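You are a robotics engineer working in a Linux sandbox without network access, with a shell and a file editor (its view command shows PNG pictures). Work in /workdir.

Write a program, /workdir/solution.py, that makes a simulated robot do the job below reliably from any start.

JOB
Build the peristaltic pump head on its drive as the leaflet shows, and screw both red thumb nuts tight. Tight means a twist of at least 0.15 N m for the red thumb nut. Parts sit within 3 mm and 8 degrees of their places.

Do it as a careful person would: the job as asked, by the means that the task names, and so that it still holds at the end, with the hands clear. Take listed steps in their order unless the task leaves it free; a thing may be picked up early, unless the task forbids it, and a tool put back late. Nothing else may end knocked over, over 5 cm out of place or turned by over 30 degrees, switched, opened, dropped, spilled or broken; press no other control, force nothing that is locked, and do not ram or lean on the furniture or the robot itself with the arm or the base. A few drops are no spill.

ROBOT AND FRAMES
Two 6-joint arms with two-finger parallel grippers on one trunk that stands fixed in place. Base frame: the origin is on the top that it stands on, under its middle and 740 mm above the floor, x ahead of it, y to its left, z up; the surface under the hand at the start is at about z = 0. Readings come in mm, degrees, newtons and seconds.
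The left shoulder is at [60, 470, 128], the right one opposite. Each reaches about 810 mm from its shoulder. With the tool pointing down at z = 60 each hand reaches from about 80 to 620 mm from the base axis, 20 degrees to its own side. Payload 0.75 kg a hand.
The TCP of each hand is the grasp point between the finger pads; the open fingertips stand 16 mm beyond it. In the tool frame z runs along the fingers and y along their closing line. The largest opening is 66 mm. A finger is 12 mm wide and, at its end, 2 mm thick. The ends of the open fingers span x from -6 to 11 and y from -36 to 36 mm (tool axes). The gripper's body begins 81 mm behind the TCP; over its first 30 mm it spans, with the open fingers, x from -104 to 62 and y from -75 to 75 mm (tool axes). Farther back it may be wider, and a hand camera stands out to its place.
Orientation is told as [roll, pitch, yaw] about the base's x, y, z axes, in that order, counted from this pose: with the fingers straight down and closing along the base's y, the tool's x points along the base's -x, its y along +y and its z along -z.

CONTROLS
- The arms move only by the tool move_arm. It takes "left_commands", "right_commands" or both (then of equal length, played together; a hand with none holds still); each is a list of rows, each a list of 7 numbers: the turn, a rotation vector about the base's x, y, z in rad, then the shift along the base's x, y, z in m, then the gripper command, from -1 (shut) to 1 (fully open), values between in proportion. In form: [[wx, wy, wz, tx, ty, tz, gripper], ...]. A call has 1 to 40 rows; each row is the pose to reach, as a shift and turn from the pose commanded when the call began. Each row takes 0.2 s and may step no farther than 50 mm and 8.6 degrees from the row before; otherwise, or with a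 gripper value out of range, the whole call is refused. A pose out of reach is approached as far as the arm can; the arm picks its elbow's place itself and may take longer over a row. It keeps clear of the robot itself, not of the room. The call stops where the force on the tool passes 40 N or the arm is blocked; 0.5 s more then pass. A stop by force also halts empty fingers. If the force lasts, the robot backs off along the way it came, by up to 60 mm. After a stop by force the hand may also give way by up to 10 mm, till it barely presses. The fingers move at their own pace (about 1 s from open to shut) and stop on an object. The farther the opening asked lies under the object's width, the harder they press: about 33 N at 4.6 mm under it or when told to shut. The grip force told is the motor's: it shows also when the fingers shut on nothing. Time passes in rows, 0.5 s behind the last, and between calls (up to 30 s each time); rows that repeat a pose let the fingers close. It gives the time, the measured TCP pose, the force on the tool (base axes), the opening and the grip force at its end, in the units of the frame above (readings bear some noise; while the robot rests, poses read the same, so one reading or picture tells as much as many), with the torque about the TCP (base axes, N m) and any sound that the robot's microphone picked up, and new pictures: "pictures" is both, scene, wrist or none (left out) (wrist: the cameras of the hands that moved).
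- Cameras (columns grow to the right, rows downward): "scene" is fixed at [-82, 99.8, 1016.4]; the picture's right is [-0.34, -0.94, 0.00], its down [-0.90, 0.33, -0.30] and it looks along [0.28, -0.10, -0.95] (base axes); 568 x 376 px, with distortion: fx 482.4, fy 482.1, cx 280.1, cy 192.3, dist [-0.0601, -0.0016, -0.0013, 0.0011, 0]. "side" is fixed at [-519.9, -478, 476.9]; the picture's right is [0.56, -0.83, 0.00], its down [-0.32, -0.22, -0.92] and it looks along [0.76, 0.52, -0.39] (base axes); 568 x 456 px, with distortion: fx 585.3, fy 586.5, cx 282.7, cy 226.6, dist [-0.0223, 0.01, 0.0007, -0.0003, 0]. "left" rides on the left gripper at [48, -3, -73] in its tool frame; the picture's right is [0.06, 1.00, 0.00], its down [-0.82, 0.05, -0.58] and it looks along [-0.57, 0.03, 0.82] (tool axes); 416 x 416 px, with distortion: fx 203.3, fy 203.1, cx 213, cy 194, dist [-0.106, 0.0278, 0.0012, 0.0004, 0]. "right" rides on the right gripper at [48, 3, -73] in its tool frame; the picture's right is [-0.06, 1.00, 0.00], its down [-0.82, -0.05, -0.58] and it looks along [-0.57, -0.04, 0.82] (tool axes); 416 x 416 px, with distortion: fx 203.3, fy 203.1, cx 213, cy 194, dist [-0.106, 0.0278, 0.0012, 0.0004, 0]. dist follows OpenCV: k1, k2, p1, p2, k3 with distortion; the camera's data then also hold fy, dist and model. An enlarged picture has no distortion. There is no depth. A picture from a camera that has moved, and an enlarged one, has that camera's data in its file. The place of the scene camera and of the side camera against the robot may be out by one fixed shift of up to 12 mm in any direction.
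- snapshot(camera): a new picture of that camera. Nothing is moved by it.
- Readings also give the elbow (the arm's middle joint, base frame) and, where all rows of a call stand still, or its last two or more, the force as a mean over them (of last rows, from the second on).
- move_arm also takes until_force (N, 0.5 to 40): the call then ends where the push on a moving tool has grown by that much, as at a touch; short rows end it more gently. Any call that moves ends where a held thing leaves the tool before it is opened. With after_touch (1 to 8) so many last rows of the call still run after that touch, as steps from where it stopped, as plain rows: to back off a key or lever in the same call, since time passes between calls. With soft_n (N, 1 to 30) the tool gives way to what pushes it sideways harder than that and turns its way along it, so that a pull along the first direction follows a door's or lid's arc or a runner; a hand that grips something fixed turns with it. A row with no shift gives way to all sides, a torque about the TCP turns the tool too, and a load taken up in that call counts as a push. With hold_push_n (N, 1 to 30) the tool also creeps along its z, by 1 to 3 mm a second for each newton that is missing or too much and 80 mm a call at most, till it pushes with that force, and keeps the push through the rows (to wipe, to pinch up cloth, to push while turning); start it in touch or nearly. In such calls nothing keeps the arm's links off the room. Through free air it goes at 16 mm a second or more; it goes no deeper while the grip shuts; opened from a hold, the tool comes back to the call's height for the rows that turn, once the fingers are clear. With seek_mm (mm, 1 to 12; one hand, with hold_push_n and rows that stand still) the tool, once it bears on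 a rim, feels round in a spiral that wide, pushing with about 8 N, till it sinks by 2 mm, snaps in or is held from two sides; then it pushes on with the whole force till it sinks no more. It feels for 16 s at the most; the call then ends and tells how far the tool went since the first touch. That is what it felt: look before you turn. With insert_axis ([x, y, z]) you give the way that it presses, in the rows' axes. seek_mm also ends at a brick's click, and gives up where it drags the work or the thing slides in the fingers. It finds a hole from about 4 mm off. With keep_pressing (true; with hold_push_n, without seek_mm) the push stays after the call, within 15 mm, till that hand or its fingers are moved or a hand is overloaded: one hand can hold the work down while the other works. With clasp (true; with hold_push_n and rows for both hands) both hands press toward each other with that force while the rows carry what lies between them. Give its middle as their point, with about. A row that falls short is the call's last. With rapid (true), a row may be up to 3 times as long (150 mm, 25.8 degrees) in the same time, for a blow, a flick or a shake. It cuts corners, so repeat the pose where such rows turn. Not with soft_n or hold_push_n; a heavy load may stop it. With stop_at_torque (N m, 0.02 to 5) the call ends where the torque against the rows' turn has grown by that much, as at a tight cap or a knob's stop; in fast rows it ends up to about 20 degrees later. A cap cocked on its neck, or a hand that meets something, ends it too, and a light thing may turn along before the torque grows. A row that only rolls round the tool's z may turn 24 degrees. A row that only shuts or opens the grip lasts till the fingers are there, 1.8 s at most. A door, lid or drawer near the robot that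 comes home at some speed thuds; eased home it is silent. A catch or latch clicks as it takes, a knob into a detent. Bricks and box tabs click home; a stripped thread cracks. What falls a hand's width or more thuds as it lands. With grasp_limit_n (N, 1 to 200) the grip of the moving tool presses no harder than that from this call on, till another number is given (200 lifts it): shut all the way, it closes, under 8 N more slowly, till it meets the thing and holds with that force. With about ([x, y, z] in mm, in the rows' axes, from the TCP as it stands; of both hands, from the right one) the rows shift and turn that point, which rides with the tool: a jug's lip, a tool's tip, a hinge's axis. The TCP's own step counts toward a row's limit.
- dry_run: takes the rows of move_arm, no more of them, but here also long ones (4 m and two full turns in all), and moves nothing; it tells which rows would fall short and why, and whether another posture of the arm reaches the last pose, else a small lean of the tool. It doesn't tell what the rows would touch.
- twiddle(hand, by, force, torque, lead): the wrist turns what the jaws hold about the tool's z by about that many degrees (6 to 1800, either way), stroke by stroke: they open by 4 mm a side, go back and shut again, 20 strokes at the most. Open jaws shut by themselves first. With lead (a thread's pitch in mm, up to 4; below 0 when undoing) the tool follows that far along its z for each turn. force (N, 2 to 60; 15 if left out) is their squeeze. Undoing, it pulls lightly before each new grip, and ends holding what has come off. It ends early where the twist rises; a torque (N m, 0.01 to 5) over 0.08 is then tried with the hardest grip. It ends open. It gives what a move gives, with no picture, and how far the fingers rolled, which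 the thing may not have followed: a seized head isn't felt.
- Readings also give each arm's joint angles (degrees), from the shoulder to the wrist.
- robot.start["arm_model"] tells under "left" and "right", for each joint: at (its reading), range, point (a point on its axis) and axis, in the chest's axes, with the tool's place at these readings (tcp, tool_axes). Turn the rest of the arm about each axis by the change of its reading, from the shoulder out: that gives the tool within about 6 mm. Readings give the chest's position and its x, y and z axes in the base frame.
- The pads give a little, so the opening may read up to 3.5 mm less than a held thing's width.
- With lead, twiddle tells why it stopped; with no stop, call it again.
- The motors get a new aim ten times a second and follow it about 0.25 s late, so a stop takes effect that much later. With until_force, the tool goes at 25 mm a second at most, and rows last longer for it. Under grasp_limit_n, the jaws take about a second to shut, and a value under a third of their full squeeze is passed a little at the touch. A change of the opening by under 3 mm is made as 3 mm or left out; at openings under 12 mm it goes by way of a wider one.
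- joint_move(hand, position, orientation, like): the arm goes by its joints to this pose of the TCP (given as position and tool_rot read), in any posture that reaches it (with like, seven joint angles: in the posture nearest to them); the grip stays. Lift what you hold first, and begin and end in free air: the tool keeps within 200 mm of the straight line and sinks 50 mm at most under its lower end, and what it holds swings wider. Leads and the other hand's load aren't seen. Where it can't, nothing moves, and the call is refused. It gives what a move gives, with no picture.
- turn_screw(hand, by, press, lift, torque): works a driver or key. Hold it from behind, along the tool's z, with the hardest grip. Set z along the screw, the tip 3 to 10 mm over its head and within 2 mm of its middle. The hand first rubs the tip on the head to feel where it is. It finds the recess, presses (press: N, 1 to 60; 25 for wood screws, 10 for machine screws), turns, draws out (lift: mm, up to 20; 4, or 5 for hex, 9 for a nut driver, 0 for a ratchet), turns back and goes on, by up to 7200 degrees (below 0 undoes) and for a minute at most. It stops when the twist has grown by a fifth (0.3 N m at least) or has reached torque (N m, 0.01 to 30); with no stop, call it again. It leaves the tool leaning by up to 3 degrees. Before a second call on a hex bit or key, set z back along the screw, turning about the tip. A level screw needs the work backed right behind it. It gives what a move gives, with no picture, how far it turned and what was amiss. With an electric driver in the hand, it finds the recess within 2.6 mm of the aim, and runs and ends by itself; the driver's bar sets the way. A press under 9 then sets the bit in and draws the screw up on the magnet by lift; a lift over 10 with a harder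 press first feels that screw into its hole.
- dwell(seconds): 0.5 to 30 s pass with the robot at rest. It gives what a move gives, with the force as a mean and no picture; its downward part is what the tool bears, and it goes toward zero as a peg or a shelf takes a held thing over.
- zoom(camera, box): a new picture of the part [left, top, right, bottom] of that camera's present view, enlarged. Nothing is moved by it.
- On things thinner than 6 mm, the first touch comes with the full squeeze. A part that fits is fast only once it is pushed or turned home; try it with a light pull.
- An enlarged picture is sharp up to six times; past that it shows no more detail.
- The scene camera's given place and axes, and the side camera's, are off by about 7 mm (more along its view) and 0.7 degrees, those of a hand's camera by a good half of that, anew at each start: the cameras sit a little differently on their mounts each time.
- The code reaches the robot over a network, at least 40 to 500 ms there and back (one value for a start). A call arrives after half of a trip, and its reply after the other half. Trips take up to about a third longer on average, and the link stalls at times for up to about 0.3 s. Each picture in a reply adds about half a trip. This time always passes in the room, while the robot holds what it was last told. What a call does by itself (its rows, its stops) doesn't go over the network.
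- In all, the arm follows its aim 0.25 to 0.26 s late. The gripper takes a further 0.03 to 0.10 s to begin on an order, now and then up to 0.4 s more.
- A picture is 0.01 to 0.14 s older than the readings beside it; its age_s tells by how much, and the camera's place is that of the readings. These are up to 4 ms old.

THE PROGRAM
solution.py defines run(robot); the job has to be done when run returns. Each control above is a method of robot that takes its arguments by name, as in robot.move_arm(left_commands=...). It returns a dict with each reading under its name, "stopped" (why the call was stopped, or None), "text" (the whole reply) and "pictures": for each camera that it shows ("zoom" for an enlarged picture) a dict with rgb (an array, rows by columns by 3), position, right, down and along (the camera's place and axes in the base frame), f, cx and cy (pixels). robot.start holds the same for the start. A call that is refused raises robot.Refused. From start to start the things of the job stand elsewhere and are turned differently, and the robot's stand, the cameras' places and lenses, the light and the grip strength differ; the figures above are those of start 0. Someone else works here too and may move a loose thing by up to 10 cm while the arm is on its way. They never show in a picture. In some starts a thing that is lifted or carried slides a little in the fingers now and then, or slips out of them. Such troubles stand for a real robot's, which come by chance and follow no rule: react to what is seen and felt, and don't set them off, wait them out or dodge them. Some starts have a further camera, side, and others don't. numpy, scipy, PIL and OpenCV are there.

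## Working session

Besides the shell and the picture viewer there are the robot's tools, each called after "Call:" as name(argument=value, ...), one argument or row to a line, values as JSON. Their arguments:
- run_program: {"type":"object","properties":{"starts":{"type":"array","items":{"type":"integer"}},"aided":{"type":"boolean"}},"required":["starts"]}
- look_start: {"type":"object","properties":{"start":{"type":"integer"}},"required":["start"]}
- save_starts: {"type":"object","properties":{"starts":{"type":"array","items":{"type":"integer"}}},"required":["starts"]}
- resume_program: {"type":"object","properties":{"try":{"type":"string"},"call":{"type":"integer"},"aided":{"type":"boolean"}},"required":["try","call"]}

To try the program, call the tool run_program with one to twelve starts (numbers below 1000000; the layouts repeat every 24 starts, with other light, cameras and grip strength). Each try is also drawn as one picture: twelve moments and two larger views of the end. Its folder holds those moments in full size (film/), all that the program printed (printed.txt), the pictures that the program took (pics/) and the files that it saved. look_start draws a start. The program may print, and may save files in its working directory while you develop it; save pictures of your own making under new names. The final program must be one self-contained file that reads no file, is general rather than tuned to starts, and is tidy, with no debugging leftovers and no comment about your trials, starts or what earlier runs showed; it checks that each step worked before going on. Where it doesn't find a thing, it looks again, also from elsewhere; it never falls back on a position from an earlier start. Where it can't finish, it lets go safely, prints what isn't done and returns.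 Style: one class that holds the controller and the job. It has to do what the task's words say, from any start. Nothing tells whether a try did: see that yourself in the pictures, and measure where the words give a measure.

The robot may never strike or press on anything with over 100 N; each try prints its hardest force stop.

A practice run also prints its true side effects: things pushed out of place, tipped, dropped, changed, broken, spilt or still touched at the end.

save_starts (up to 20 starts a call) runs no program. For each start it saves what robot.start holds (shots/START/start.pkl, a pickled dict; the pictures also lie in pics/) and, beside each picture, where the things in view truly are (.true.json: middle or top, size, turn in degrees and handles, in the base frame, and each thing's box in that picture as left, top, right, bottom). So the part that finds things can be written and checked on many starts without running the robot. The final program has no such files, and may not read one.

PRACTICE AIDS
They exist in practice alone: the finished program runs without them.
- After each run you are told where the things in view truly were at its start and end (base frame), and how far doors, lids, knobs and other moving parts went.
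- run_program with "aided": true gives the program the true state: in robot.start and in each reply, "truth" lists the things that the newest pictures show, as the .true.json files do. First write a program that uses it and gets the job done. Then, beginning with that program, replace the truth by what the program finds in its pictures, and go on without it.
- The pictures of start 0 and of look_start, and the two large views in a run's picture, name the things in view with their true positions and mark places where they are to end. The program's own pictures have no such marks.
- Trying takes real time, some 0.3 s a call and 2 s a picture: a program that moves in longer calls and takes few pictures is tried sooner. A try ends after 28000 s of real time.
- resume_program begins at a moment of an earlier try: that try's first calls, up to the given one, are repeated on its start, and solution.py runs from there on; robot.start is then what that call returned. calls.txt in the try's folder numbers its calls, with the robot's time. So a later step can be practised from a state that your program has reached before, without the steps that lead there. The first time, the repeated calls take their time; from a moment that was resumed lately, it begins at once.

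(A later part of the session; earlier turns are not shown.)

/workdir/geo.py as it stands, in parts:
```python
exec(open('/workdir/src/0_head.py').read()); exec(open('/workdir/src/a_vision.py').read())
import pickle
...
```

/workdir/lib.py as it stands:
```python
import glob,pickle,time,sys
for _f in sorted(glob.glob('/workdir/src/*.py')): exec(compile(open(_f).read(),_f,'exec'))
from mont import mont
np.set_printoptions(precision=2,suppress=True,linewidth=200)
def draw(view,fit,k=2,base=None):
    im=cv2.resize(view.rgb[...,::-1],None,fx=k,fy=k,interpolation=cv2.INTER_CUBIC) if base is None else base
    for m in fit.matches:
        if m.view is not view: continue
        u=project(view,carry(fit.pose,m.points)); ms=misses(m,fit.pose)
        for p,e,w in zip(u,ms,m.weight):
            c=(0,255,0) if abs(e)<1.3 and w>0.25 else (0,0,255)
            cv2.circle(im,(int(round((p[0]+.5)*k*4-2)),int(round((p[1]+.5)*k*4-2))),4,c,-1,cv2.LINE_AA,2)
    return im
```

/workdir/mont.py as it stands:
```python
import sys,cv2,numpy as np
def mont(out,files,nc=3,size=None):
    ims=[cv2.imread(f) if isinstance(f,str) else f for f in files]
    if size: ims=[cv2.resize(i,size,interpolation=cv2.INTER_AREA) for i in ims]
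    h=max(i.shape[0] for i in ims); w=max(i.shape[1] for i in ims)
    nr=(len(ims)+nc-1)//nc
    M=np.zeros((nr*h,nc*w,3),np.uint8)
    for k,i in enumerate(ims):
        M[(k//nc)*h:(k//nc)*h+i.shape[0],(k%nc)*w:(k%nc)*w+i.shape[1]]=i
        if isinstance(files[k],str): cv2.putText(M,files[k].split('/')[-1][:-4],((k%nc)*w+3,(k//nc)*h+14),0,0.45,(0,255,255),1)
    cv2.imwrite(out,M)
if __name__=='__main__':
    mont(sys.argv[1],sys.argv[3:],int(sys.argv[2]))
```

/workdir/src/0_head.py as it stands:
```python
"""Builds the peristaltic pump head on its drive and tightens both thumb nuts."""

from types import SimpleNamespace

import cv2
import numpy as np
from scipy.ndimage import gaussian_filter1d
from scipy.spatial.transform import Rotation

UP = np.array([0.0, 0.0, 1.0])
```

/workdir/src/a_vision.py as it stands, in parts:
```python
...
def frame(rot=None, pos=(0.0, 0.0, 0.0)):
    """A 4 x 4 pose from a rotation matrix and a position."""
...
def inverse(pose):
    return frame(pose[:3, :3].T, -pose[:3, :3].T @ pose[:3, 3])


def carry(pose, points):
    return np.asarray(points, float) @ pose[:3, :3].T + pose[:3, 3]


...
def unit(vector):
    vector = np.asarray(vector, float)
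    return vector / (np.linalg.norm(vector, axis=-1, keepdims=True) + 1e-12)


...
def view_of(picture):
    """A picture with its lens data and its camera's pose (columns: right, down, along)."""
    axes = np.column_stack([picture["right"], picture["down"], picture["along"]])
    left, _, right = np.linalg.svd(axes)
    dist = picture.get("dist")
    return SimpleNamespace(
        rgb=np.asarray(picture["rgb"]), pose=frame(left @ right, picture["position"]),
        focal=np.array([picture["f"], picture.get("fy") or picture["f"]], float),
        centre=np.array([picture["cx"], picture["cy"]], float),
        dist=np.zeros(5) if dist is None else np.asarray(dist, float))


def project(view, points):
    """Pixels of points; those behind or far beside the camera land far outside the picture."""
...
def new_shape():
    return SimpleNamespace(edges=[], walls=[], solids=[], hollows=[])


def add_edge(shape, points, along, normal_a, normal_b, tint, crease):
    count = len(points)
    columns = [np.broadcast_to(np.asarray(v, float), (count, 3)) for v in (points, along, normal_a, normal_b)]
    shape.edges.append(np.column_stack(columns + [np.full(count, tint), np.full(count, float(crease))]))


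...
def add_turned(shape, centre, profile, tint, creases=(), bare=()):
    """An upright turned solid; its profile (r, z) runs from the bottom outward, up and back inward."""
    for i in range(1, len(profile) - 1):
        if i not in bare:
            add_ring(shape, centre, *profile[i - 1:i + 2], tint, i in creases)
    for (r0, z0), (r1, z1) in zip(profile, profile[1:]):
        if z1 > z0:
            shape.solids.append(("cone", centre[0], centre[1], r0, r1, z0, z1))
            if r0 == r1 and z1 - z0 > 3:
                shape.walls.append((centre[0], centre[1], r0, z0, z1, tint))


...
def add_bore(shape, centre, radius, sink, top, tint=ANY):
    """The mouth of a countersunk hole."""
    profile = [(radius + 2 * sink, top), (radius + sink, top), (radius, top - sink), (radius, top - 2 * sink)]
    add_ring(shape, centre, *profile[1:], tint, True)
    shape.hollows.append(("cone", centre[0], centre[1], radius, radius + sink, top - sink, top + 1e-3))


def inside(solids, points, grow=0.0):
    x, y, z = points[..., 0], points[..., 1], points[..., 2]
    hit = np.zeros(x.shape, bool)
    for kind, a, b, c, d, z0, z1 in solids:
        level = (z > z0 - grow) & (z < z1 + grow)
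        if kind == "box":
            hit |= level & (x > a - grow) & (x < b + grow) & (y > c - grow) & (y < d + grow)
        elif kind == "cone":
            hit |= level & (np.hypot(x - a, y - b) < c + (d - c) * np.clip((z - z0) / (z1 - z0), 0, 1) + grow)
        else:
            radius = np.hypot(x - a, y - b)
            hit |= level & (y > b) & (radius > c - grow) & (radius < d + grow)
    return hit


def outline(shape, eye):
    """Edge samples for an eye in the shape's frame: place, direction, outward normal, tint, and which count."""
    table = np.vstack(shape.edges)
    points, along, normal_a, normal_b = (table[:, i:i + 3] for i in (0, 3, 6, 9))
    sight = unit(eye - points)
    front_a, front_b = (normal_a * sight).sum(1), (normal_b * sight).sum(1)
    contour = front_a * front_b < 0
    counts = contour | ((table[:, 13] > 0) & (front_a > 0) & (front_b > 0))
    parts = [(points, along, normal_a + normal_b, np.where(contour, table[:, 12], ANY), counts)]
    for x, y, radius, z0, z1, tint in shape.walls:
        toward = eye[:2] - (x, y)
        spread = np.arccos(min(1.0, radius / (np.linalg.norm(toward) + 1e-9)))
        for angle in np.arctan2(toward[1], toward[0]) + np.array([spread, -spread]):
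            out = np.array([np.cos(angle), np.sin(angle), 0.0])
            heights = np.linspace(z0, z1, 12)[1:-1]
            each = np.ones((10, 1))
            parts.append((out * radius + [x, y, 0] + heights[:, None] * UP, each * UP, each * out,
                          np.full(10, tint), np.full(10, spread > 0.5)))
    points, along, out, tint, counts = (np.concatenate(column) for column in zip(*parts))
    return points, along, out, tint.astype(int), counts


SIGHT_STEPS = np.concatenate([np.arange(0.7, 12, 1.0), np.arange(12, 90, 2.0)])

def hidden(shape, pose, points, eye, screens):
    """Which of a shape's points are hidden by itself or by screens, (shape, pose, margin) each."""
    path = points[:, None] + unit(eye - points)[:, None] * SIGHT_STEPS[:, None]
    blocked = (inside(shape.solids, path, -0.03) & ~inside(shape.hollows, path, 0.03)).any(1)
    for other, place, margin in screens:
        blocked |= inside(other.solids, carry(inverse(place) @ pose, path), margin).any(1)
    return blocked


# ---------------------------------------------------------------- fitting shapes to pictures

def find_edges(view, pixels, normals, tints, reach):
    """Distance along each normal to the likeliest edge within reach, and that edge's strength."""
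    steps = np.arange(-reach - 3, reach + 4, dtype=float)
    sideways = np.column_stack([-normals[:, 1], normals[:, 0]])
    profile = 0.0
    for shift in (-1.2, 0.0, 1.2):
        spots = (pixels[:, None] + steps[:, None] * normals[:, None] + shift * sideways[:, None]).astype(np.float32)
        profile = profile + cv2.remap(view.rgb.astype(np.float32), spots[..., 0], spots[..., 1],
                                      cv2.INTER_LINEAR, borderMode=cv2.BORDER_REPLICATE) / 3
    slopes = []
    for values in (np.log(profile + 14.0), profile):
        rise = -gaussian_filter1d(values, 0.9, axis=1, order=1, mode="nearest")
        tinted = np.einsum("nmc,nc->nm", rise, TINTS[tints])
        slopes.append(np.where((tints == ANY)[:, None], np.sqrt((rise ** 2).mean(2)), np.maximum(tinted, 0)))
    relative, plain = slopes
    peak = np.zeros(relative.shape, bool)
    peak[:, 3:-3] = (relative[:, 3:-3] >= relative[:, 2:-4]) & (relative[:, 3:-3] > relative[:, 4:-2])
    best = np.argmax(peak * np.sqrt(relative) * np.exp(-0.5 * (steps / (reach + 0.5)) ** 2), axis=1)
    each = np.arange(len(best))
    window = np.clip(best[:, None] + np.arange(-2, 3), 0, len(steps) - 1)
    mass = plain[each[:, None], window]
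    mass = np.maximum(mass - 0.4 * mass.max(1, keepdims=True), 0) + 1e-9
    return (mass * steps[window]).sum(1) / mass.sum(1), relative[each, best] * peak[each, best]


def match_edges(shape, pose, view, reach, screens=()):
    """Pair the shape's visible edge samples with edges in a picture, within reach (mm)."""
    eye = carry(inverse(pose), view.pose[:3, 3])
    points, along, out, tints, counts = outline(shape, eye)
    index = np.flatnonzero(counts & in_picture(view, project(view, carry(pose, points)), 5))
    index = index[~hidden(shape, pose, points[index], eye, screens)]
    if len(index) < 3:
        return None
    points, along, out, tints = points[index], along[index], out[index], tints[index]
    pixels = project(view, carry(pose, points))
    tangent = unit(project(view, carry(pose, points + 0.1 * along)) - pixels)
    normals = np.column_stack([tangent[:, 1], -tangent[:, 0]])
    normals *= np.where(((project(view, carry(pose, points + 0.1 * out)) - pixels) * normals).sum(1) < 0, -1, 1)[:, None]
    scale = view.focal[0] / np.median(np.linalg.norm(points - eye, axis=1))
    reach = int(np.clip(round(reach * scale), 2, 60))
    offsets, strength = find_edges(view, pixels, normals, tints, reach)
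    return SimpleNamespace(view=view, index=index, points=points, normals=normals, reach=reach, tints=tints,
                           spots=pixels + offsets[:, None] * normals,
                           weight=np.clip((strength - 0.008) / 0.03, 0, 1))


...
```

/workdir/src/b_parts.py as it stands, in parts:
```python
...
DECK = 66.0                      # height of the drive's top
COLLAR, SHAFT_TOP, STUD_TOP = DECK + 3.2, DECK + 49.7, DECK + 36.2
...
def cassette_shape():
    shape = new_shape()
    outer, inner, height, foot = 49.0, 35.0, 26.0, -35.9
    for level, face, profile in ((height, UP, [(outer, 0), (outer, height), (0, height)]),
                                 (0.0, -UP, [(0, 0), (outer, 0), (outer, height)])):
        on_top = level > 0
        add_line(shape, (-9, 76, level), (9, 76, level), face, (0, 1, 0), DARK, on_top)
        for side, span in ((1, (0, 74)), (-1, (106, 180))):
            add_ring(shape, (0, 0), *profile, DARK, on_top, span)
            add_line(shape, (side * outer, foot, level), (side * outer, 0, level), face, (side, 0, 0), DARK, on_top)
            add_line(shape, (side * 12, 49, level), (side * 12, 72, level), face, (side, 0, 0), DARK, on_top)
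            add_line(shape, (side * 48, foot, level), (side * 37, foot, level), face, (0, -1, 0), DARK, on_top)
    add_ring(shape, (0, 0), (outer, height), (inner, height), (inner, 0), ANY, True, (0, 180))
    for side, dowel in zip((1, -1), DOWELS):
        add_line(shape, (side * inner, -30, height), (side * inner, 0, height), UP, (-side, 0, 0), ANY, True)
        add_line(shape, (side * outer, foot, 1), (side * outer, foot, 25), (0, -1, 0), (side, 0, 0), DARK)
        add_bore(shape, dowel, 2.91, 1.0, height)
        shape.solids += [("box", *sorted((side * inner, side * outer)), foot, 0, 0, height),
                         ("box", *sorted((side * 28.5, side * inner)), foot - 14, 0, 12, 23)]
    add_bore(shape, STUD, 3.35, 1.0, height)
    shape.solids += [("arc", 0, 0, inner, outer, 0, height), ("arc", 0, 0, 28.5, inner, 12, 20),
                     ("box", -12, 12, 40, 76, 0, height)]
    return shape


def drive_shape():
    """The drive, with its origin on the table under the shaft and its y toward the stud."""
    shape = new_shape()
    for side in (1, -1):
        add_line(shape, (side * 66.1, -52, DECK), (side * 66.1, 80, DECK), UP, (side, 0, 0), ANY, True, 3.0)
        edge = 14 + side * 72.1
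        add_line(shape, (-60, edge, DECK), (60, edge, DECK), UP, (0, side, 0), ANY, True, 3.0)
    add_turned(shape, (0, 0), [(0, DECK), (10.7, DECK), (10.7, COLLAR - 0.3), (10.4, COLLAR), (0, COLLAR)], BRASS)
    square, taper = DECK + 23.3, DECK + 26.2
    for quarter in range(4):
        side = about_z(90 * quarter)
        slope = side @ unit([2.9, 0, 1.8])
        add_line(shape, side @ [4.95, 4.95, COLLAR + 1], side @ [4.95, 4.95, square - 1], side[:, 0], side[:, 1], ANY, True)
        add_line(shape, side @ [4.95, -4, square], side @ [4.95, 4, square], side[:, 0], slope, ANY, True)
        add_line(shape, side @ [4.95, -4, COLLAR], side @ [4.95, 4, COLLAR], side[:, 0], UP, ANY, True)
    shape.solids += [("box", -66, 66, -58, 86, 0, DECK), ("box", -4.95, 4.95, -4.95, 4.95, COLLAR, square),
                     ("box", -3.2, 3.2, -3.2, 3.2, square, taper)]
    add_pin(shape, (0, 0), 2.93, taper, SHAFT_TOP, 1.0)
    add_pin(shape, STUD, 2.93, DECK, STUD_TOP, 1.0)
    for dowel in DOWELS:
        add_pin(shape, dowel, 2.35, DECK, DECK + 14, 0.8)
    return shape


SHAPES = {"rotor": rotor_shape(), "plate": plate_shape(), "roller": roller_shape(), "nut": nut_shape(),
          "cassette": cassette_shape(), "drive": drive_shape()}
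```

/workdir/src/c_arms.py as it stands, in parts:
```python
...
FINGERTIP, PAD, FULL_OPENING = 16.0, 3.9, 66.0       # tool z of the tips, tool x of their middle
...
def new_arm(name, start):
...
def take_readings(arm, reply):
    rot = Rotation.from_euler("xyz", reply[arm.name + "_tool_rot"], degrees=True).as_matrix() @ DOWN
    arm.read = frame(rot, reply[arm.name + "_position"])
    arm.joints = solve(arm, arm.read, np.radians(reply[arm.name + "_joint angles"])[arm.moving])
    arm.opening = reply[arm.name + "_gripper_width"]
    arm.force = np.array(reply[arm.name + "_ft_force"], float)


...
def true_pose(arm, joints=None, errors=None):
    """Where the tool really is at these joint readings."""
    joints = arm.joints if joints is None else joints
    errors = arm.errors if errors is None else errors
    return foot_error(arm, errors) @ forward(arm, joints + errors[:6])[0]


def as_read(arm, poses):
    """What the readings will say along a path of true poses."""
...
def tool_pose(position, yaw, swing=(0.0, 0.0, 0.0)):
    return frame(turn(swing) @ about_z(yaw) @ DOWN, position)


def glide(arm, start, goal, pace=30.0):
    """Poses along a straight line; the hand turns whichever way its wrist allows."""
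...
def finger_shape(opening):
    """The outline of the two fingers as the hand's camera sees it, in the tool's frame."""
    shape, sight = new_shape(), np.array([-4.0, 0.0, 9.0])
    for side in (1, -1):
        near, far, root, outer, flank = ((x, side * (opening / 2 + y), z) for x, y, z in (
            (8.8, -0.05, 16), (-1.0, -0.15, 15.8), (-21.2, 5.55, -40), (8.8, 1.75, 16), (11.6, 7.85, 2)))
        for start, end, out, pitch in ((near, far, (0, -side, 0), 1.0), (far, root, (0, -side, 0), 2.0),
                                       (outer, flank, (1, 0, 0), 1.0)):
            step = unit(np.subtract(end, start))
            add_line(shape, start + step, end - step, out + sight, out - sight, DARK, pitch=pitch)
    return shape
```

```bash
cd /workdir && export OMP_NUM_THREADS=1 && python3 - <<'E'
s=open('/workdir/src/a_vision.py').read()
s=s.replace('''def add_edge(shape,''','''def solid(kind, z0, z1, bottom, top=None):
    """A box (x0, x1, y0, y1), a cone (x, y, radius) or a half ring (inner, outer), which may taper."""
    return kind, z0, z1, np.array(bottom, float), None if top is None else np.subtract(top, bottom)


def add_edge(shape,''',1)
s=s.replace('''shape.solids.append(("cone", centre[0], centre[1], r0, r1, z0, z1))''','''shape.solids.append(solid("cone", z0, z1, (*centre, r0), None if r0 == r1 else (*centre, r1)))''')
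s=s.replace('''shape.hollows.append(("cone", centre[0], centre[1], radius, radius + sink, top - sink, top + 1e-3))''','''shape.hollows.append(solid("cone", top - sink, top + 1e-3, (*centre, radius), (*centre, radius + sink)))''')
a=s.index('def inside('); b=s.index('def outline(')
s=s[:a]+'''def distance(solids, points):
    """About how far points lie outside the solids; negative inside."""
    x, y, z = points[..., 0], points[..., 1], points[..., 2]
    least = np.full(x.shape, np.inf)
    for kind, z0, z1, size, taper in solids:
        if taper is not None:
            share = np.clip((z - z0) / (z1 - z0), 0, 1)
            size = [start + share * change if change else start for start, change in zip(size, taper)]
        if kind == "box":
            aside = np.maximum(np.maximum(size[0] - x, x - size[1]), np.maximum(size[2] - y, y - size[3]))
        elif kind == "cone":
            aside = np.hypot(x - size[0], y - size[1]) - size[2]
        else:
            radius = np.hypot(x, y)
            aside = np.maximum(np.maximum(size[0] - radius, radius - size[1]), -y)
        least = np.minimum(least, np.maximum(aside, np.maximum(z0 - z, z - z1)))
    return least


def skin(solids, pitch):
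    """Points on the solids' sides, about pitch apart."""
    def spaced(start, end, length):
        return np.linspace(start, end, int(np.ceil(length / pitch)) + 1)

    points = []
    for kind, z0, z1, bottom, taper in solids:
        for z in spaced(z0, z1, z1 - z0):
            size = bottom if taper is None else bottom + taper * (z - z0) / (z1 - z0)
            if kind == "box":
                xs, ys = spaced(*size[:2], size[1] - size[0]), spaced(*size[2:], size[3] - size[2])
                points += [(x, y, z) for x in xs for y in ys if z in (z0, z1) or x in size[:2] or y in size[2:]]
            elif kind == "cone":
                points += [(size[0] + size[2] * np.cos(a), size[1] + size[2] * np.sin(a), z)
                           for a in spaced(0, 2 * np.pi, 2 * np.pi * size[2] + pitch)[1:]]
            else:
                points += [(r * np.cos(a), r * np.sin(a), z) for r in size for a in spaced(0, np.pi, np.pi * r)]
    return np.array(points)


def finished(shape, pitch=6.0):
    """The shape with its skin and the ball that holds it."""
    shape.skin = skin(shape.solids, pitch)
    shape.middle = (shape.skin.min(0) + shape.skin.max(0)) / 2
    shape.radius = np.linalg.norm(shape.skin - shape.middle, axis=1).max()
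    return shape


def body(*solids, pitch=20.0):
    shape = new_shape()
    shape.solids += solids
    return finished(shape, pitch)


'''+s[b:]
a=s.index('def hidden('); b=s.index('# ---------------------------------------------------------------- fitting')
s=s[:a]+'''def self_hidden(shape, points, eye):
    if not shape.solids:
        return np.zeros(len(points), bool)
    path = points[:, None] + unit(eye - points)[:, None] * SIGHT_STEPS[SIGHT_STEPS < 2 * shape.radius, None]
    return ((distance(shape.solids, path) < -0.03) & (distance(shape.hollows, path) > 0.03)).any(1)


def screened(points, eye, screens):
    """Which points are hidden from an eye by screens, (shape, pose, margin) each."""
    blocked = np.zeros(len(points), bool)
    ways, lengths = unit(eye - points), np.linalg.norm(eye - points, axis=1)
    for shape, pose, margin in screens:
        toward, radius = carry(pose, shape.middle) - points, shape.radius + margin
        along = (toward * ways).sum(1)
        near = ~blocked & (along > -radius) & (np.linalg.norm(toward - along[:, None] * ways, axis=1) < radius)
        if near.any():
            steps = np.clip(along[near, None] + np.arange(-radius, radius, 2.0), 0, lengths[near, None])
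            path = points[near, None] + ways[near, None] * steps[..., None]
            blocked[near] = (distance(shape.solids, carry(inverse(pose), path)) < margin).any(1)
    return blocked


'''+s[b:]
s=s.replace('''    index = index[~hidden(shape, pose, points[index], eye, screens)]
''','''    index = index[~screened(carry(pose, points[index]), view.pose[:3, 3], [*screens, *view.screens])]
    index = index[~self_hidden(shape, points[index], eye)]
''')
s=s.replace("dist=np.zeros(5) if dist is None else np.asarray(dist, float))","dist=np.zeros(5) if dist is None else np.asarray(dist, float), screens=[])")
s=s.replace('''    profile = 0.0
    for shift''','''    profile, rgb = 0.0, view.rgb.astype(np.float32)
    for shift''').replace('''cv2.remap(view.rgb.astype(np.float32), spots[..., 0], spots[..., 1],
                                      cv2.INTER_LINEAR, borderMode=cv2.BORDER_REPLICATE) / 3''','''cv2.remap(rgb, spots[..., 0], spots[..., 1], cv2.INTER_LINEAR,
                                      borderMode=cv2.BORDER_REPLICATE) / 3''')
open('/workdir/src/a_vision.py','w').write(s)
s=open('/workdir/src/b_parts.py').read()
s=s.replace('''[("box", *sorted((side * inner, side * outer)), foot, 0, 0, height),
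                         ("box", *sorted((side * 28.5, side * inner)), foot - 14, 0, 12, 23)]''','''[solid("box", 0, height, (*sorted((side * inner, side * outer)), foot, 0)),
                         solid("box", 12, 23, (*sorted((side * 28.5, side * inner)), foot - 14, 0))]''')
s=s.replace('''[("arc", 0, 0, inner, outer, 0, height), ("arc", 0, 0, 28.5, inner, 12, 20),
                     ("box", -12, 12, 40, 76, 0, height)]''','''[solid("arc", 0, height, (inner, outer)), solid("arc", 12, 20, (28.5, inner)),
                     solid("box", 0, height, (-12, 12, 40, 76))]''')
s=s.replace('''[("box", -66, 66, -58, 86, 0, DECK), ("box", -4.95, 4.95, -4.95, 4.95, COLLAR, square),
                     ("box", -3.2, 3.2, -3.2, 3.2, square, taper)]''','''[solid("box", 0, DECK - 4, (-70, 70, -62, 90)), solid("box", DECK - 4, DECK, (-66, 66, -58, 86)),
                     solid("box", COLLAR, square, (-4.95, 4.95, -4.95, 4.95)),
                     solid("box", square, taper, (-3.2, 3.2, -3.2, 3.2))]''')
s=s.replace("    return shape\n","    return finished(shape)\n")
open('/workdir/src/b_parts.py','w').write(s)
E
cat >> src/c_arms.py <<'E'


def finger_solids(opening, side):
    """One finger, from its root to its tip, in the tool's frame."""
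    levels = [(-81, -30, 30, 5, 30), (-45, -25, 30, 5, 28), (-14, -12, 15, 1, 15), (4, -6, 11.3, 0, 7),
              (FINGERTIP, -4, 9, 0, 2)]
    sizes = [(x0, x1, *sorted((side * (opening / 2 + y0), side * (opening / 2 + y1)))) for _, x0, x1, y0, y1 in levels]
    return [solid("box", levels[i][0], levels[i + 1][0], sizes[i], sizes[i + 1]) for i in range(len(levels) - 1)]


HAND_BODY = skin([solid("box", -115, -81, (-32, 32, -75, 75)), solid("box", -100, -70, (32, 62, -17, 17)),
                  solid("box", -165, -103, (-104, -32, -27, 27)), solid("box", -215, -115, (-35, 35, -35, 35))], 14.0)


@lru_cache(maxsize=None)
def hand_shape(opening):
    """The fingers as screens, and the hand's skin with the room that each of its points needs."""
    fingers = [finger_solids(opening, side) for side in (1, -1)]
    points = np.vstack([skin(finger[2:], 3.5) for finger in fingers] + [skin(finger[:2], 10.0) for finger in fingers]
                       + [HAND_BODY])
    return SimpleNamespace(fingers=[body(*finger) for finger in fingers], skin=points,
                           room=np.interp(-points[:, 2], [-5, 20, 80], [0.0, 1.0, 5.0]))
E
sed -i 's/^from types import SimpleNamespace/from functools import lru_cache\nfrom types import SimpleNamespace/; s/^from scipy.spatial.transform import Rotation/from scipy.optimize import least_squares\nfrom scipy.spatial.transform import Rotation/' src/0_head.py
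cat > t2.py <<'E'
from lib import *
L=pickle.load(open('runs/006_start6/log.pkl','rb'))
print(len(hand_shape(30).skin),{k:(len(s.skin),round(s.radius)) for k,s in SHAPES.items()})
ims=[]
for e in [e for e in L if e['tag']=='sidefinger'][1::2]:
    v=view_of(e['r']['pictures']['zoom']); a=new_arm('right',L[0]['r']); take_readings(a,e['at'])
    a.errors[:]=np.r_[np.radians([ 0.92,0.91,-0.46,-2.1,-1.7,-3.04]),-5.09,1.38,0.1,0,np.radians(-.42)]
    im=np.clip(255*(cv2.resize(v.rgb[...,::-1],None,fx=1.6,fy=1.6)/255.)**.6,0,255).astype(np.uint8); ims.append(im.copy())
    for p in project(v,carry(true_pose(a),hand_shape(66).skin)): cv2.circle(im,(int(p[0]*1.6),int(p[1]*1.6)),1,(0,255,255),-1)
    ims.append(im)
mont('/tmp/m.png',ims,2)
E
python3 t2.py
```

```text
1476 {'rotor': (374, 33), 'plate': (222, 29), 'roller': (78, 12), 'nut': (54, 12), 'cassette': (960, 73), 'drive': (3735, 118)}
```

View /tmp/m.png

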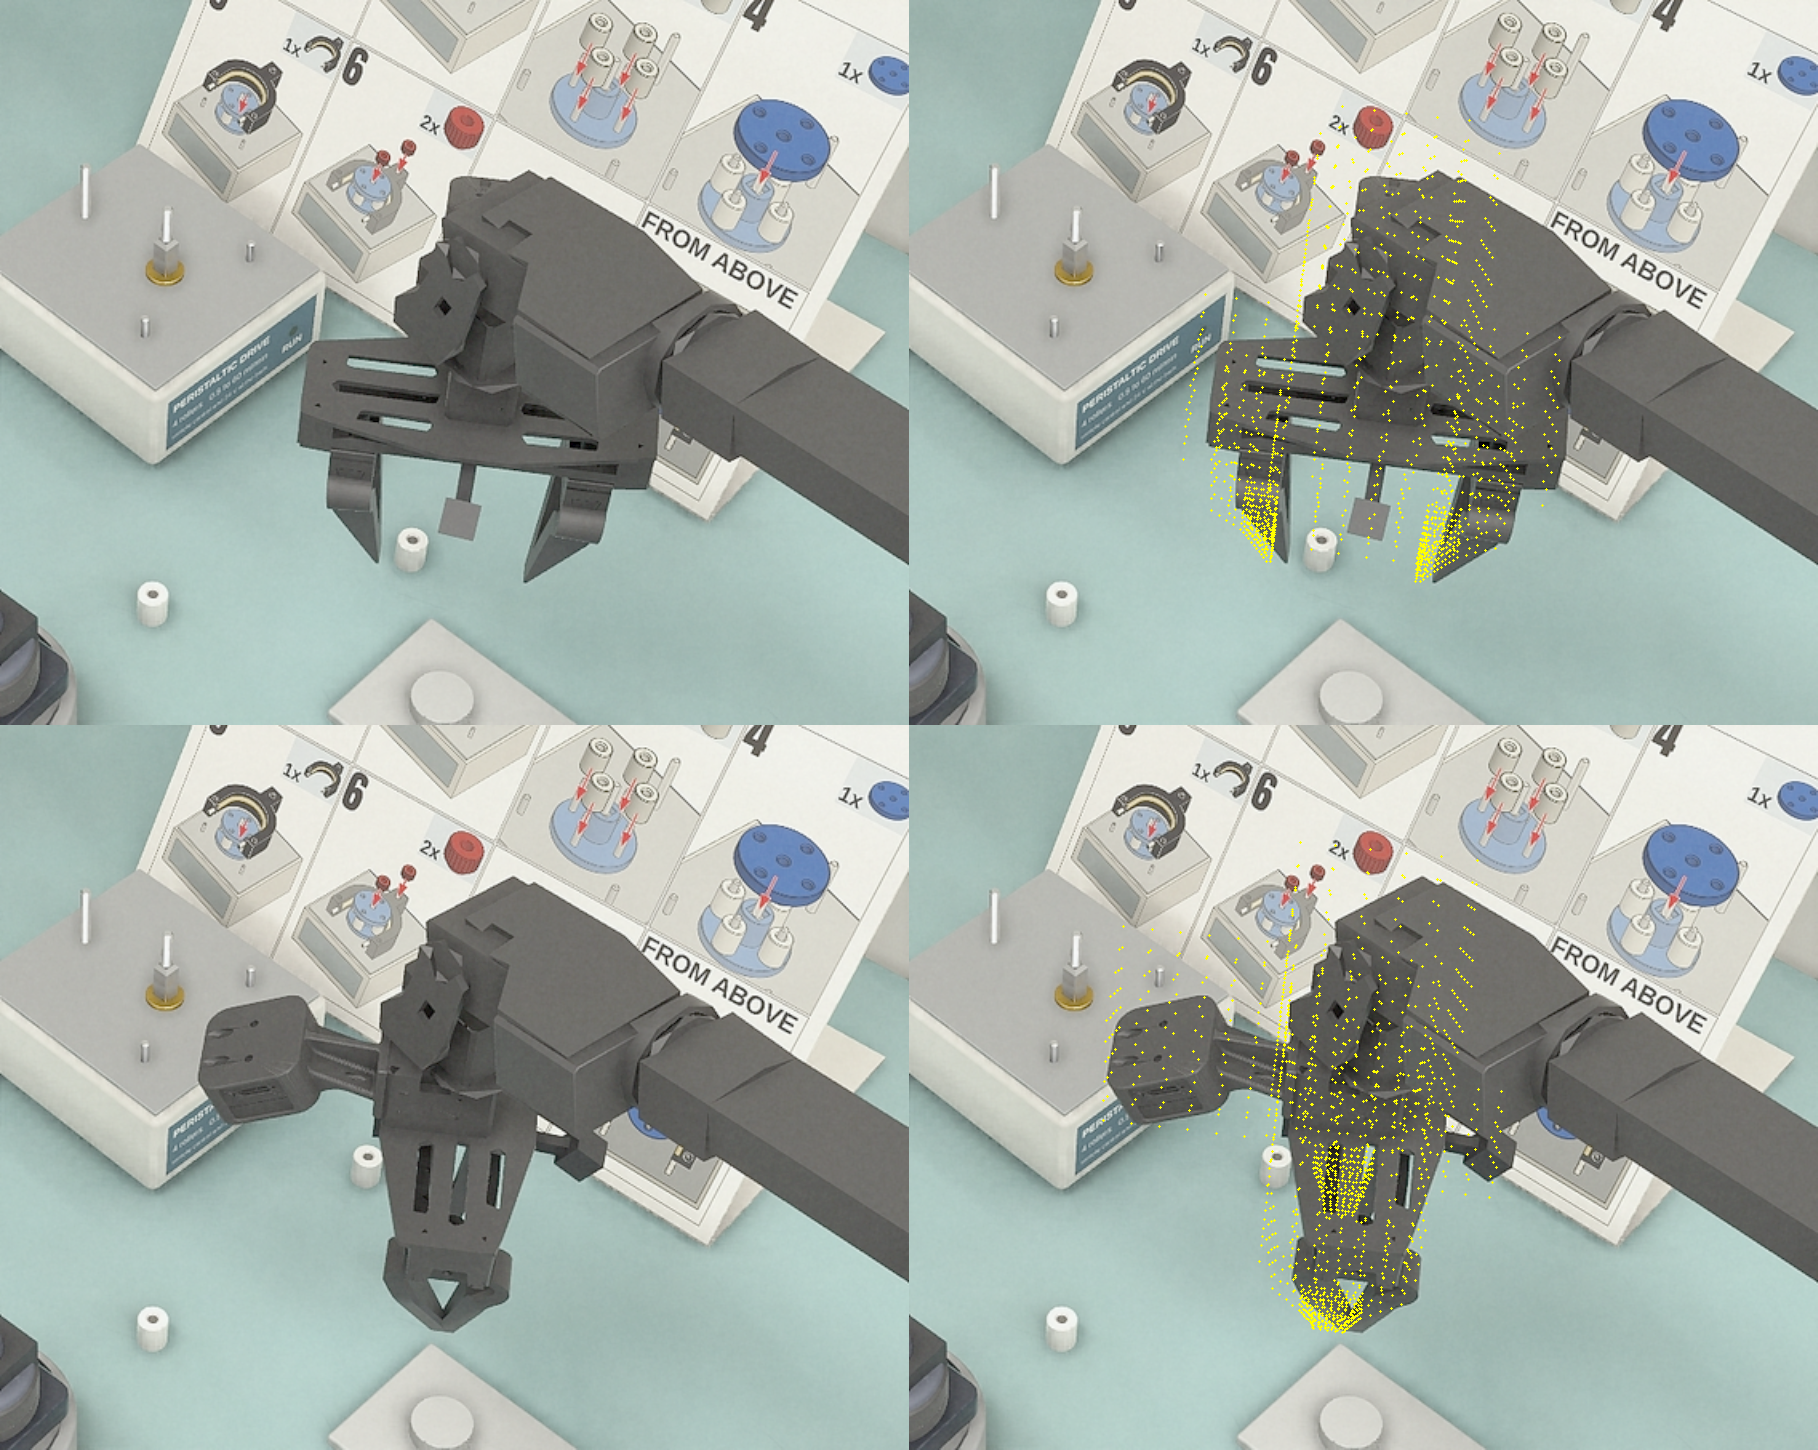

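```bash
cd /workdir && export OMP_NUM_THREADS=1 && cat > src/m_control.py <<'E'


# ---------------------------------------------------------------- the controller and the job

class PumpBuilder:
    def __init__(self, robot):
        self.robot = robot
        self.arms = [new_arm(name, robot.start) for name in ("right", "left")]

    # -------- moving

    def heard(self, reply):
        for arm in self.arms:
            take_readings(arm, reply)
        return reply

    def move(self, arm, path, opening=None, hold=0, **options):
        """Take the tool through true poses; the last of them is held for some rows more."""
        if opening is not None:
            arm.asked = opening
        grip = float(np.clip(2 * arm.asked / FULL_OPENING - 1, -1, 1))
        readings = as_read(arm, path)
        readings += [readings[-1]] * hold
        origin = arm.read
        for first in range(0, len(readings), 24):
            stretch = readings[first:first + 24]
            steps = [gap(origin, pose) for pose in stretch]
            rows = [[*step[3:].tolist(), *(step[:3] / 1000).tolist(), grip] for step in steps]
            reply = self.heard(self.robot.move_arm(**{arm.name + "_commands": rows}, **options))
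            origin = stretch[-1]
            if reply["stopped"]:
                break
        return reply

    def slide(self, arm, goal, pace=30.0, **options):
        return self.move(arm, glide(arm, true_pose(arm), goal, pace), **options)

    # -------- looking

    def seen_by(self, arm, picture):
        view = view_of(picture)
        view.arm, view.joints, view.opening = arm, arm.joints, arm.opening
        return placed(view)

    def look(self, arm):
        return self.seen_by(arm, self.robot.snapshot(camera=arm.name)["pictures"][arm.name])

    def zoom(self, arm, point, radius):
        """An enlarged picture of what lies within a radius of a point."""
        lens, size = arm.lens, arm.lens.rgb.shape[0]
        lens.pose = true_pose(arm) @ arm.mount
        ring = project(lens, point + radius * np.vstack([lens.pose[:3, :2].T, -lens.pose[:3, :2].T]))
        half = float(np.clip(np.ptp(ring, axis=0).max() / 2, size / 12, size / 2))
        x, y = np.clip((ring.min(0) + ring.max(0)) / 2, half, size - half).tolist()
        reply = self.robot.zoom(camera=arm.name, box=[x - half, y - half, x + half, y + half])
        return self.seen_by(arm, reply["pictures"]["zoom"])
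E
cat >> src/c_arms.py <<'E'


def placed(view):
    """A hand camera's view, put where the arm's calibration says it was taken."""
    view.tool = true_pose(view.arm, view.joints)
    view.pose = view.tool @ view.arm.mount
    view.screens = [(finger, view.tool, 0.6) for finger in hand_shape(round(view.opening)).fingers]
    return view
E
cat > devtail.py <<'E'


import pickle, time
class Logged:
    def __init__(s, robot):
        s._r = robot; s.start = robot.start; s.Refused = robot.Refused; s.log = [dict(call='start', r=robot.start)]
    def __getattr__(s, name):
        f = getattr(s._r, name)
        def g(**k):
            try: r = f(**k)
            except s.Refused as e:
                s.log.append(dict(call=name, k=k, refused=str(e))); raise
            s.log.append(dict(call=name, k=k, r=r)); return r
        return g
    def note(s, tag, **k): s.log.append(dict(call='note', tag=tag, **k))
    def save(s): pickle.dump(s.log, open('log.pkl', 'wb'))
E
cat > exp.py <<'E'


def run(robot):
    R = Logged(robot); B = PumpBuilder(R)
    try:
        for arm in B.arms:
            R.note('fingers', hand=arm.name); B.zoom(arm, carry(true_pose(arm), [0, 0, 8]), 50)
        for arm in B.arms:
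            p = true_pose(arm); p[2, 3] = max(p[2, 3], 310); B.slide(arm, p)
            B.slide(arm, tool_pose([200, 360 * arm.side, 300], -45 * arm.side))
        R.note('scene'); R.snapshot(camera='scene')
        for arm in B.arms:
            for x, y in ((130, 280), (170, 70)):
                B.slide(arm, tool_pose([x, y * arm.side, 300], -90 * arm.side), hold=2)
                R.note('survey', hand=arm.name); B.look(arm)
                for box in ([0, 0, 220, 220], [196, 0, 416, 220]): R.zoom(camera=arm.name, box=box)
            B.slide(arm, tool_pose([200, 360 * arm.side, 300], -45 * arm.side))
    finally:
        R.save()
E
cat > build.sh <<'E'
#!/bin/bash
# usage: build.sh [tail files]
cd /workdir; cat src/*.py "$@" > solution.py; python3 -m py_compile solution.py && wc -l solution.py
E
chmod +x build.sh; ./build.sh devtail.py exp.py
```

```text
737 solution.py
```

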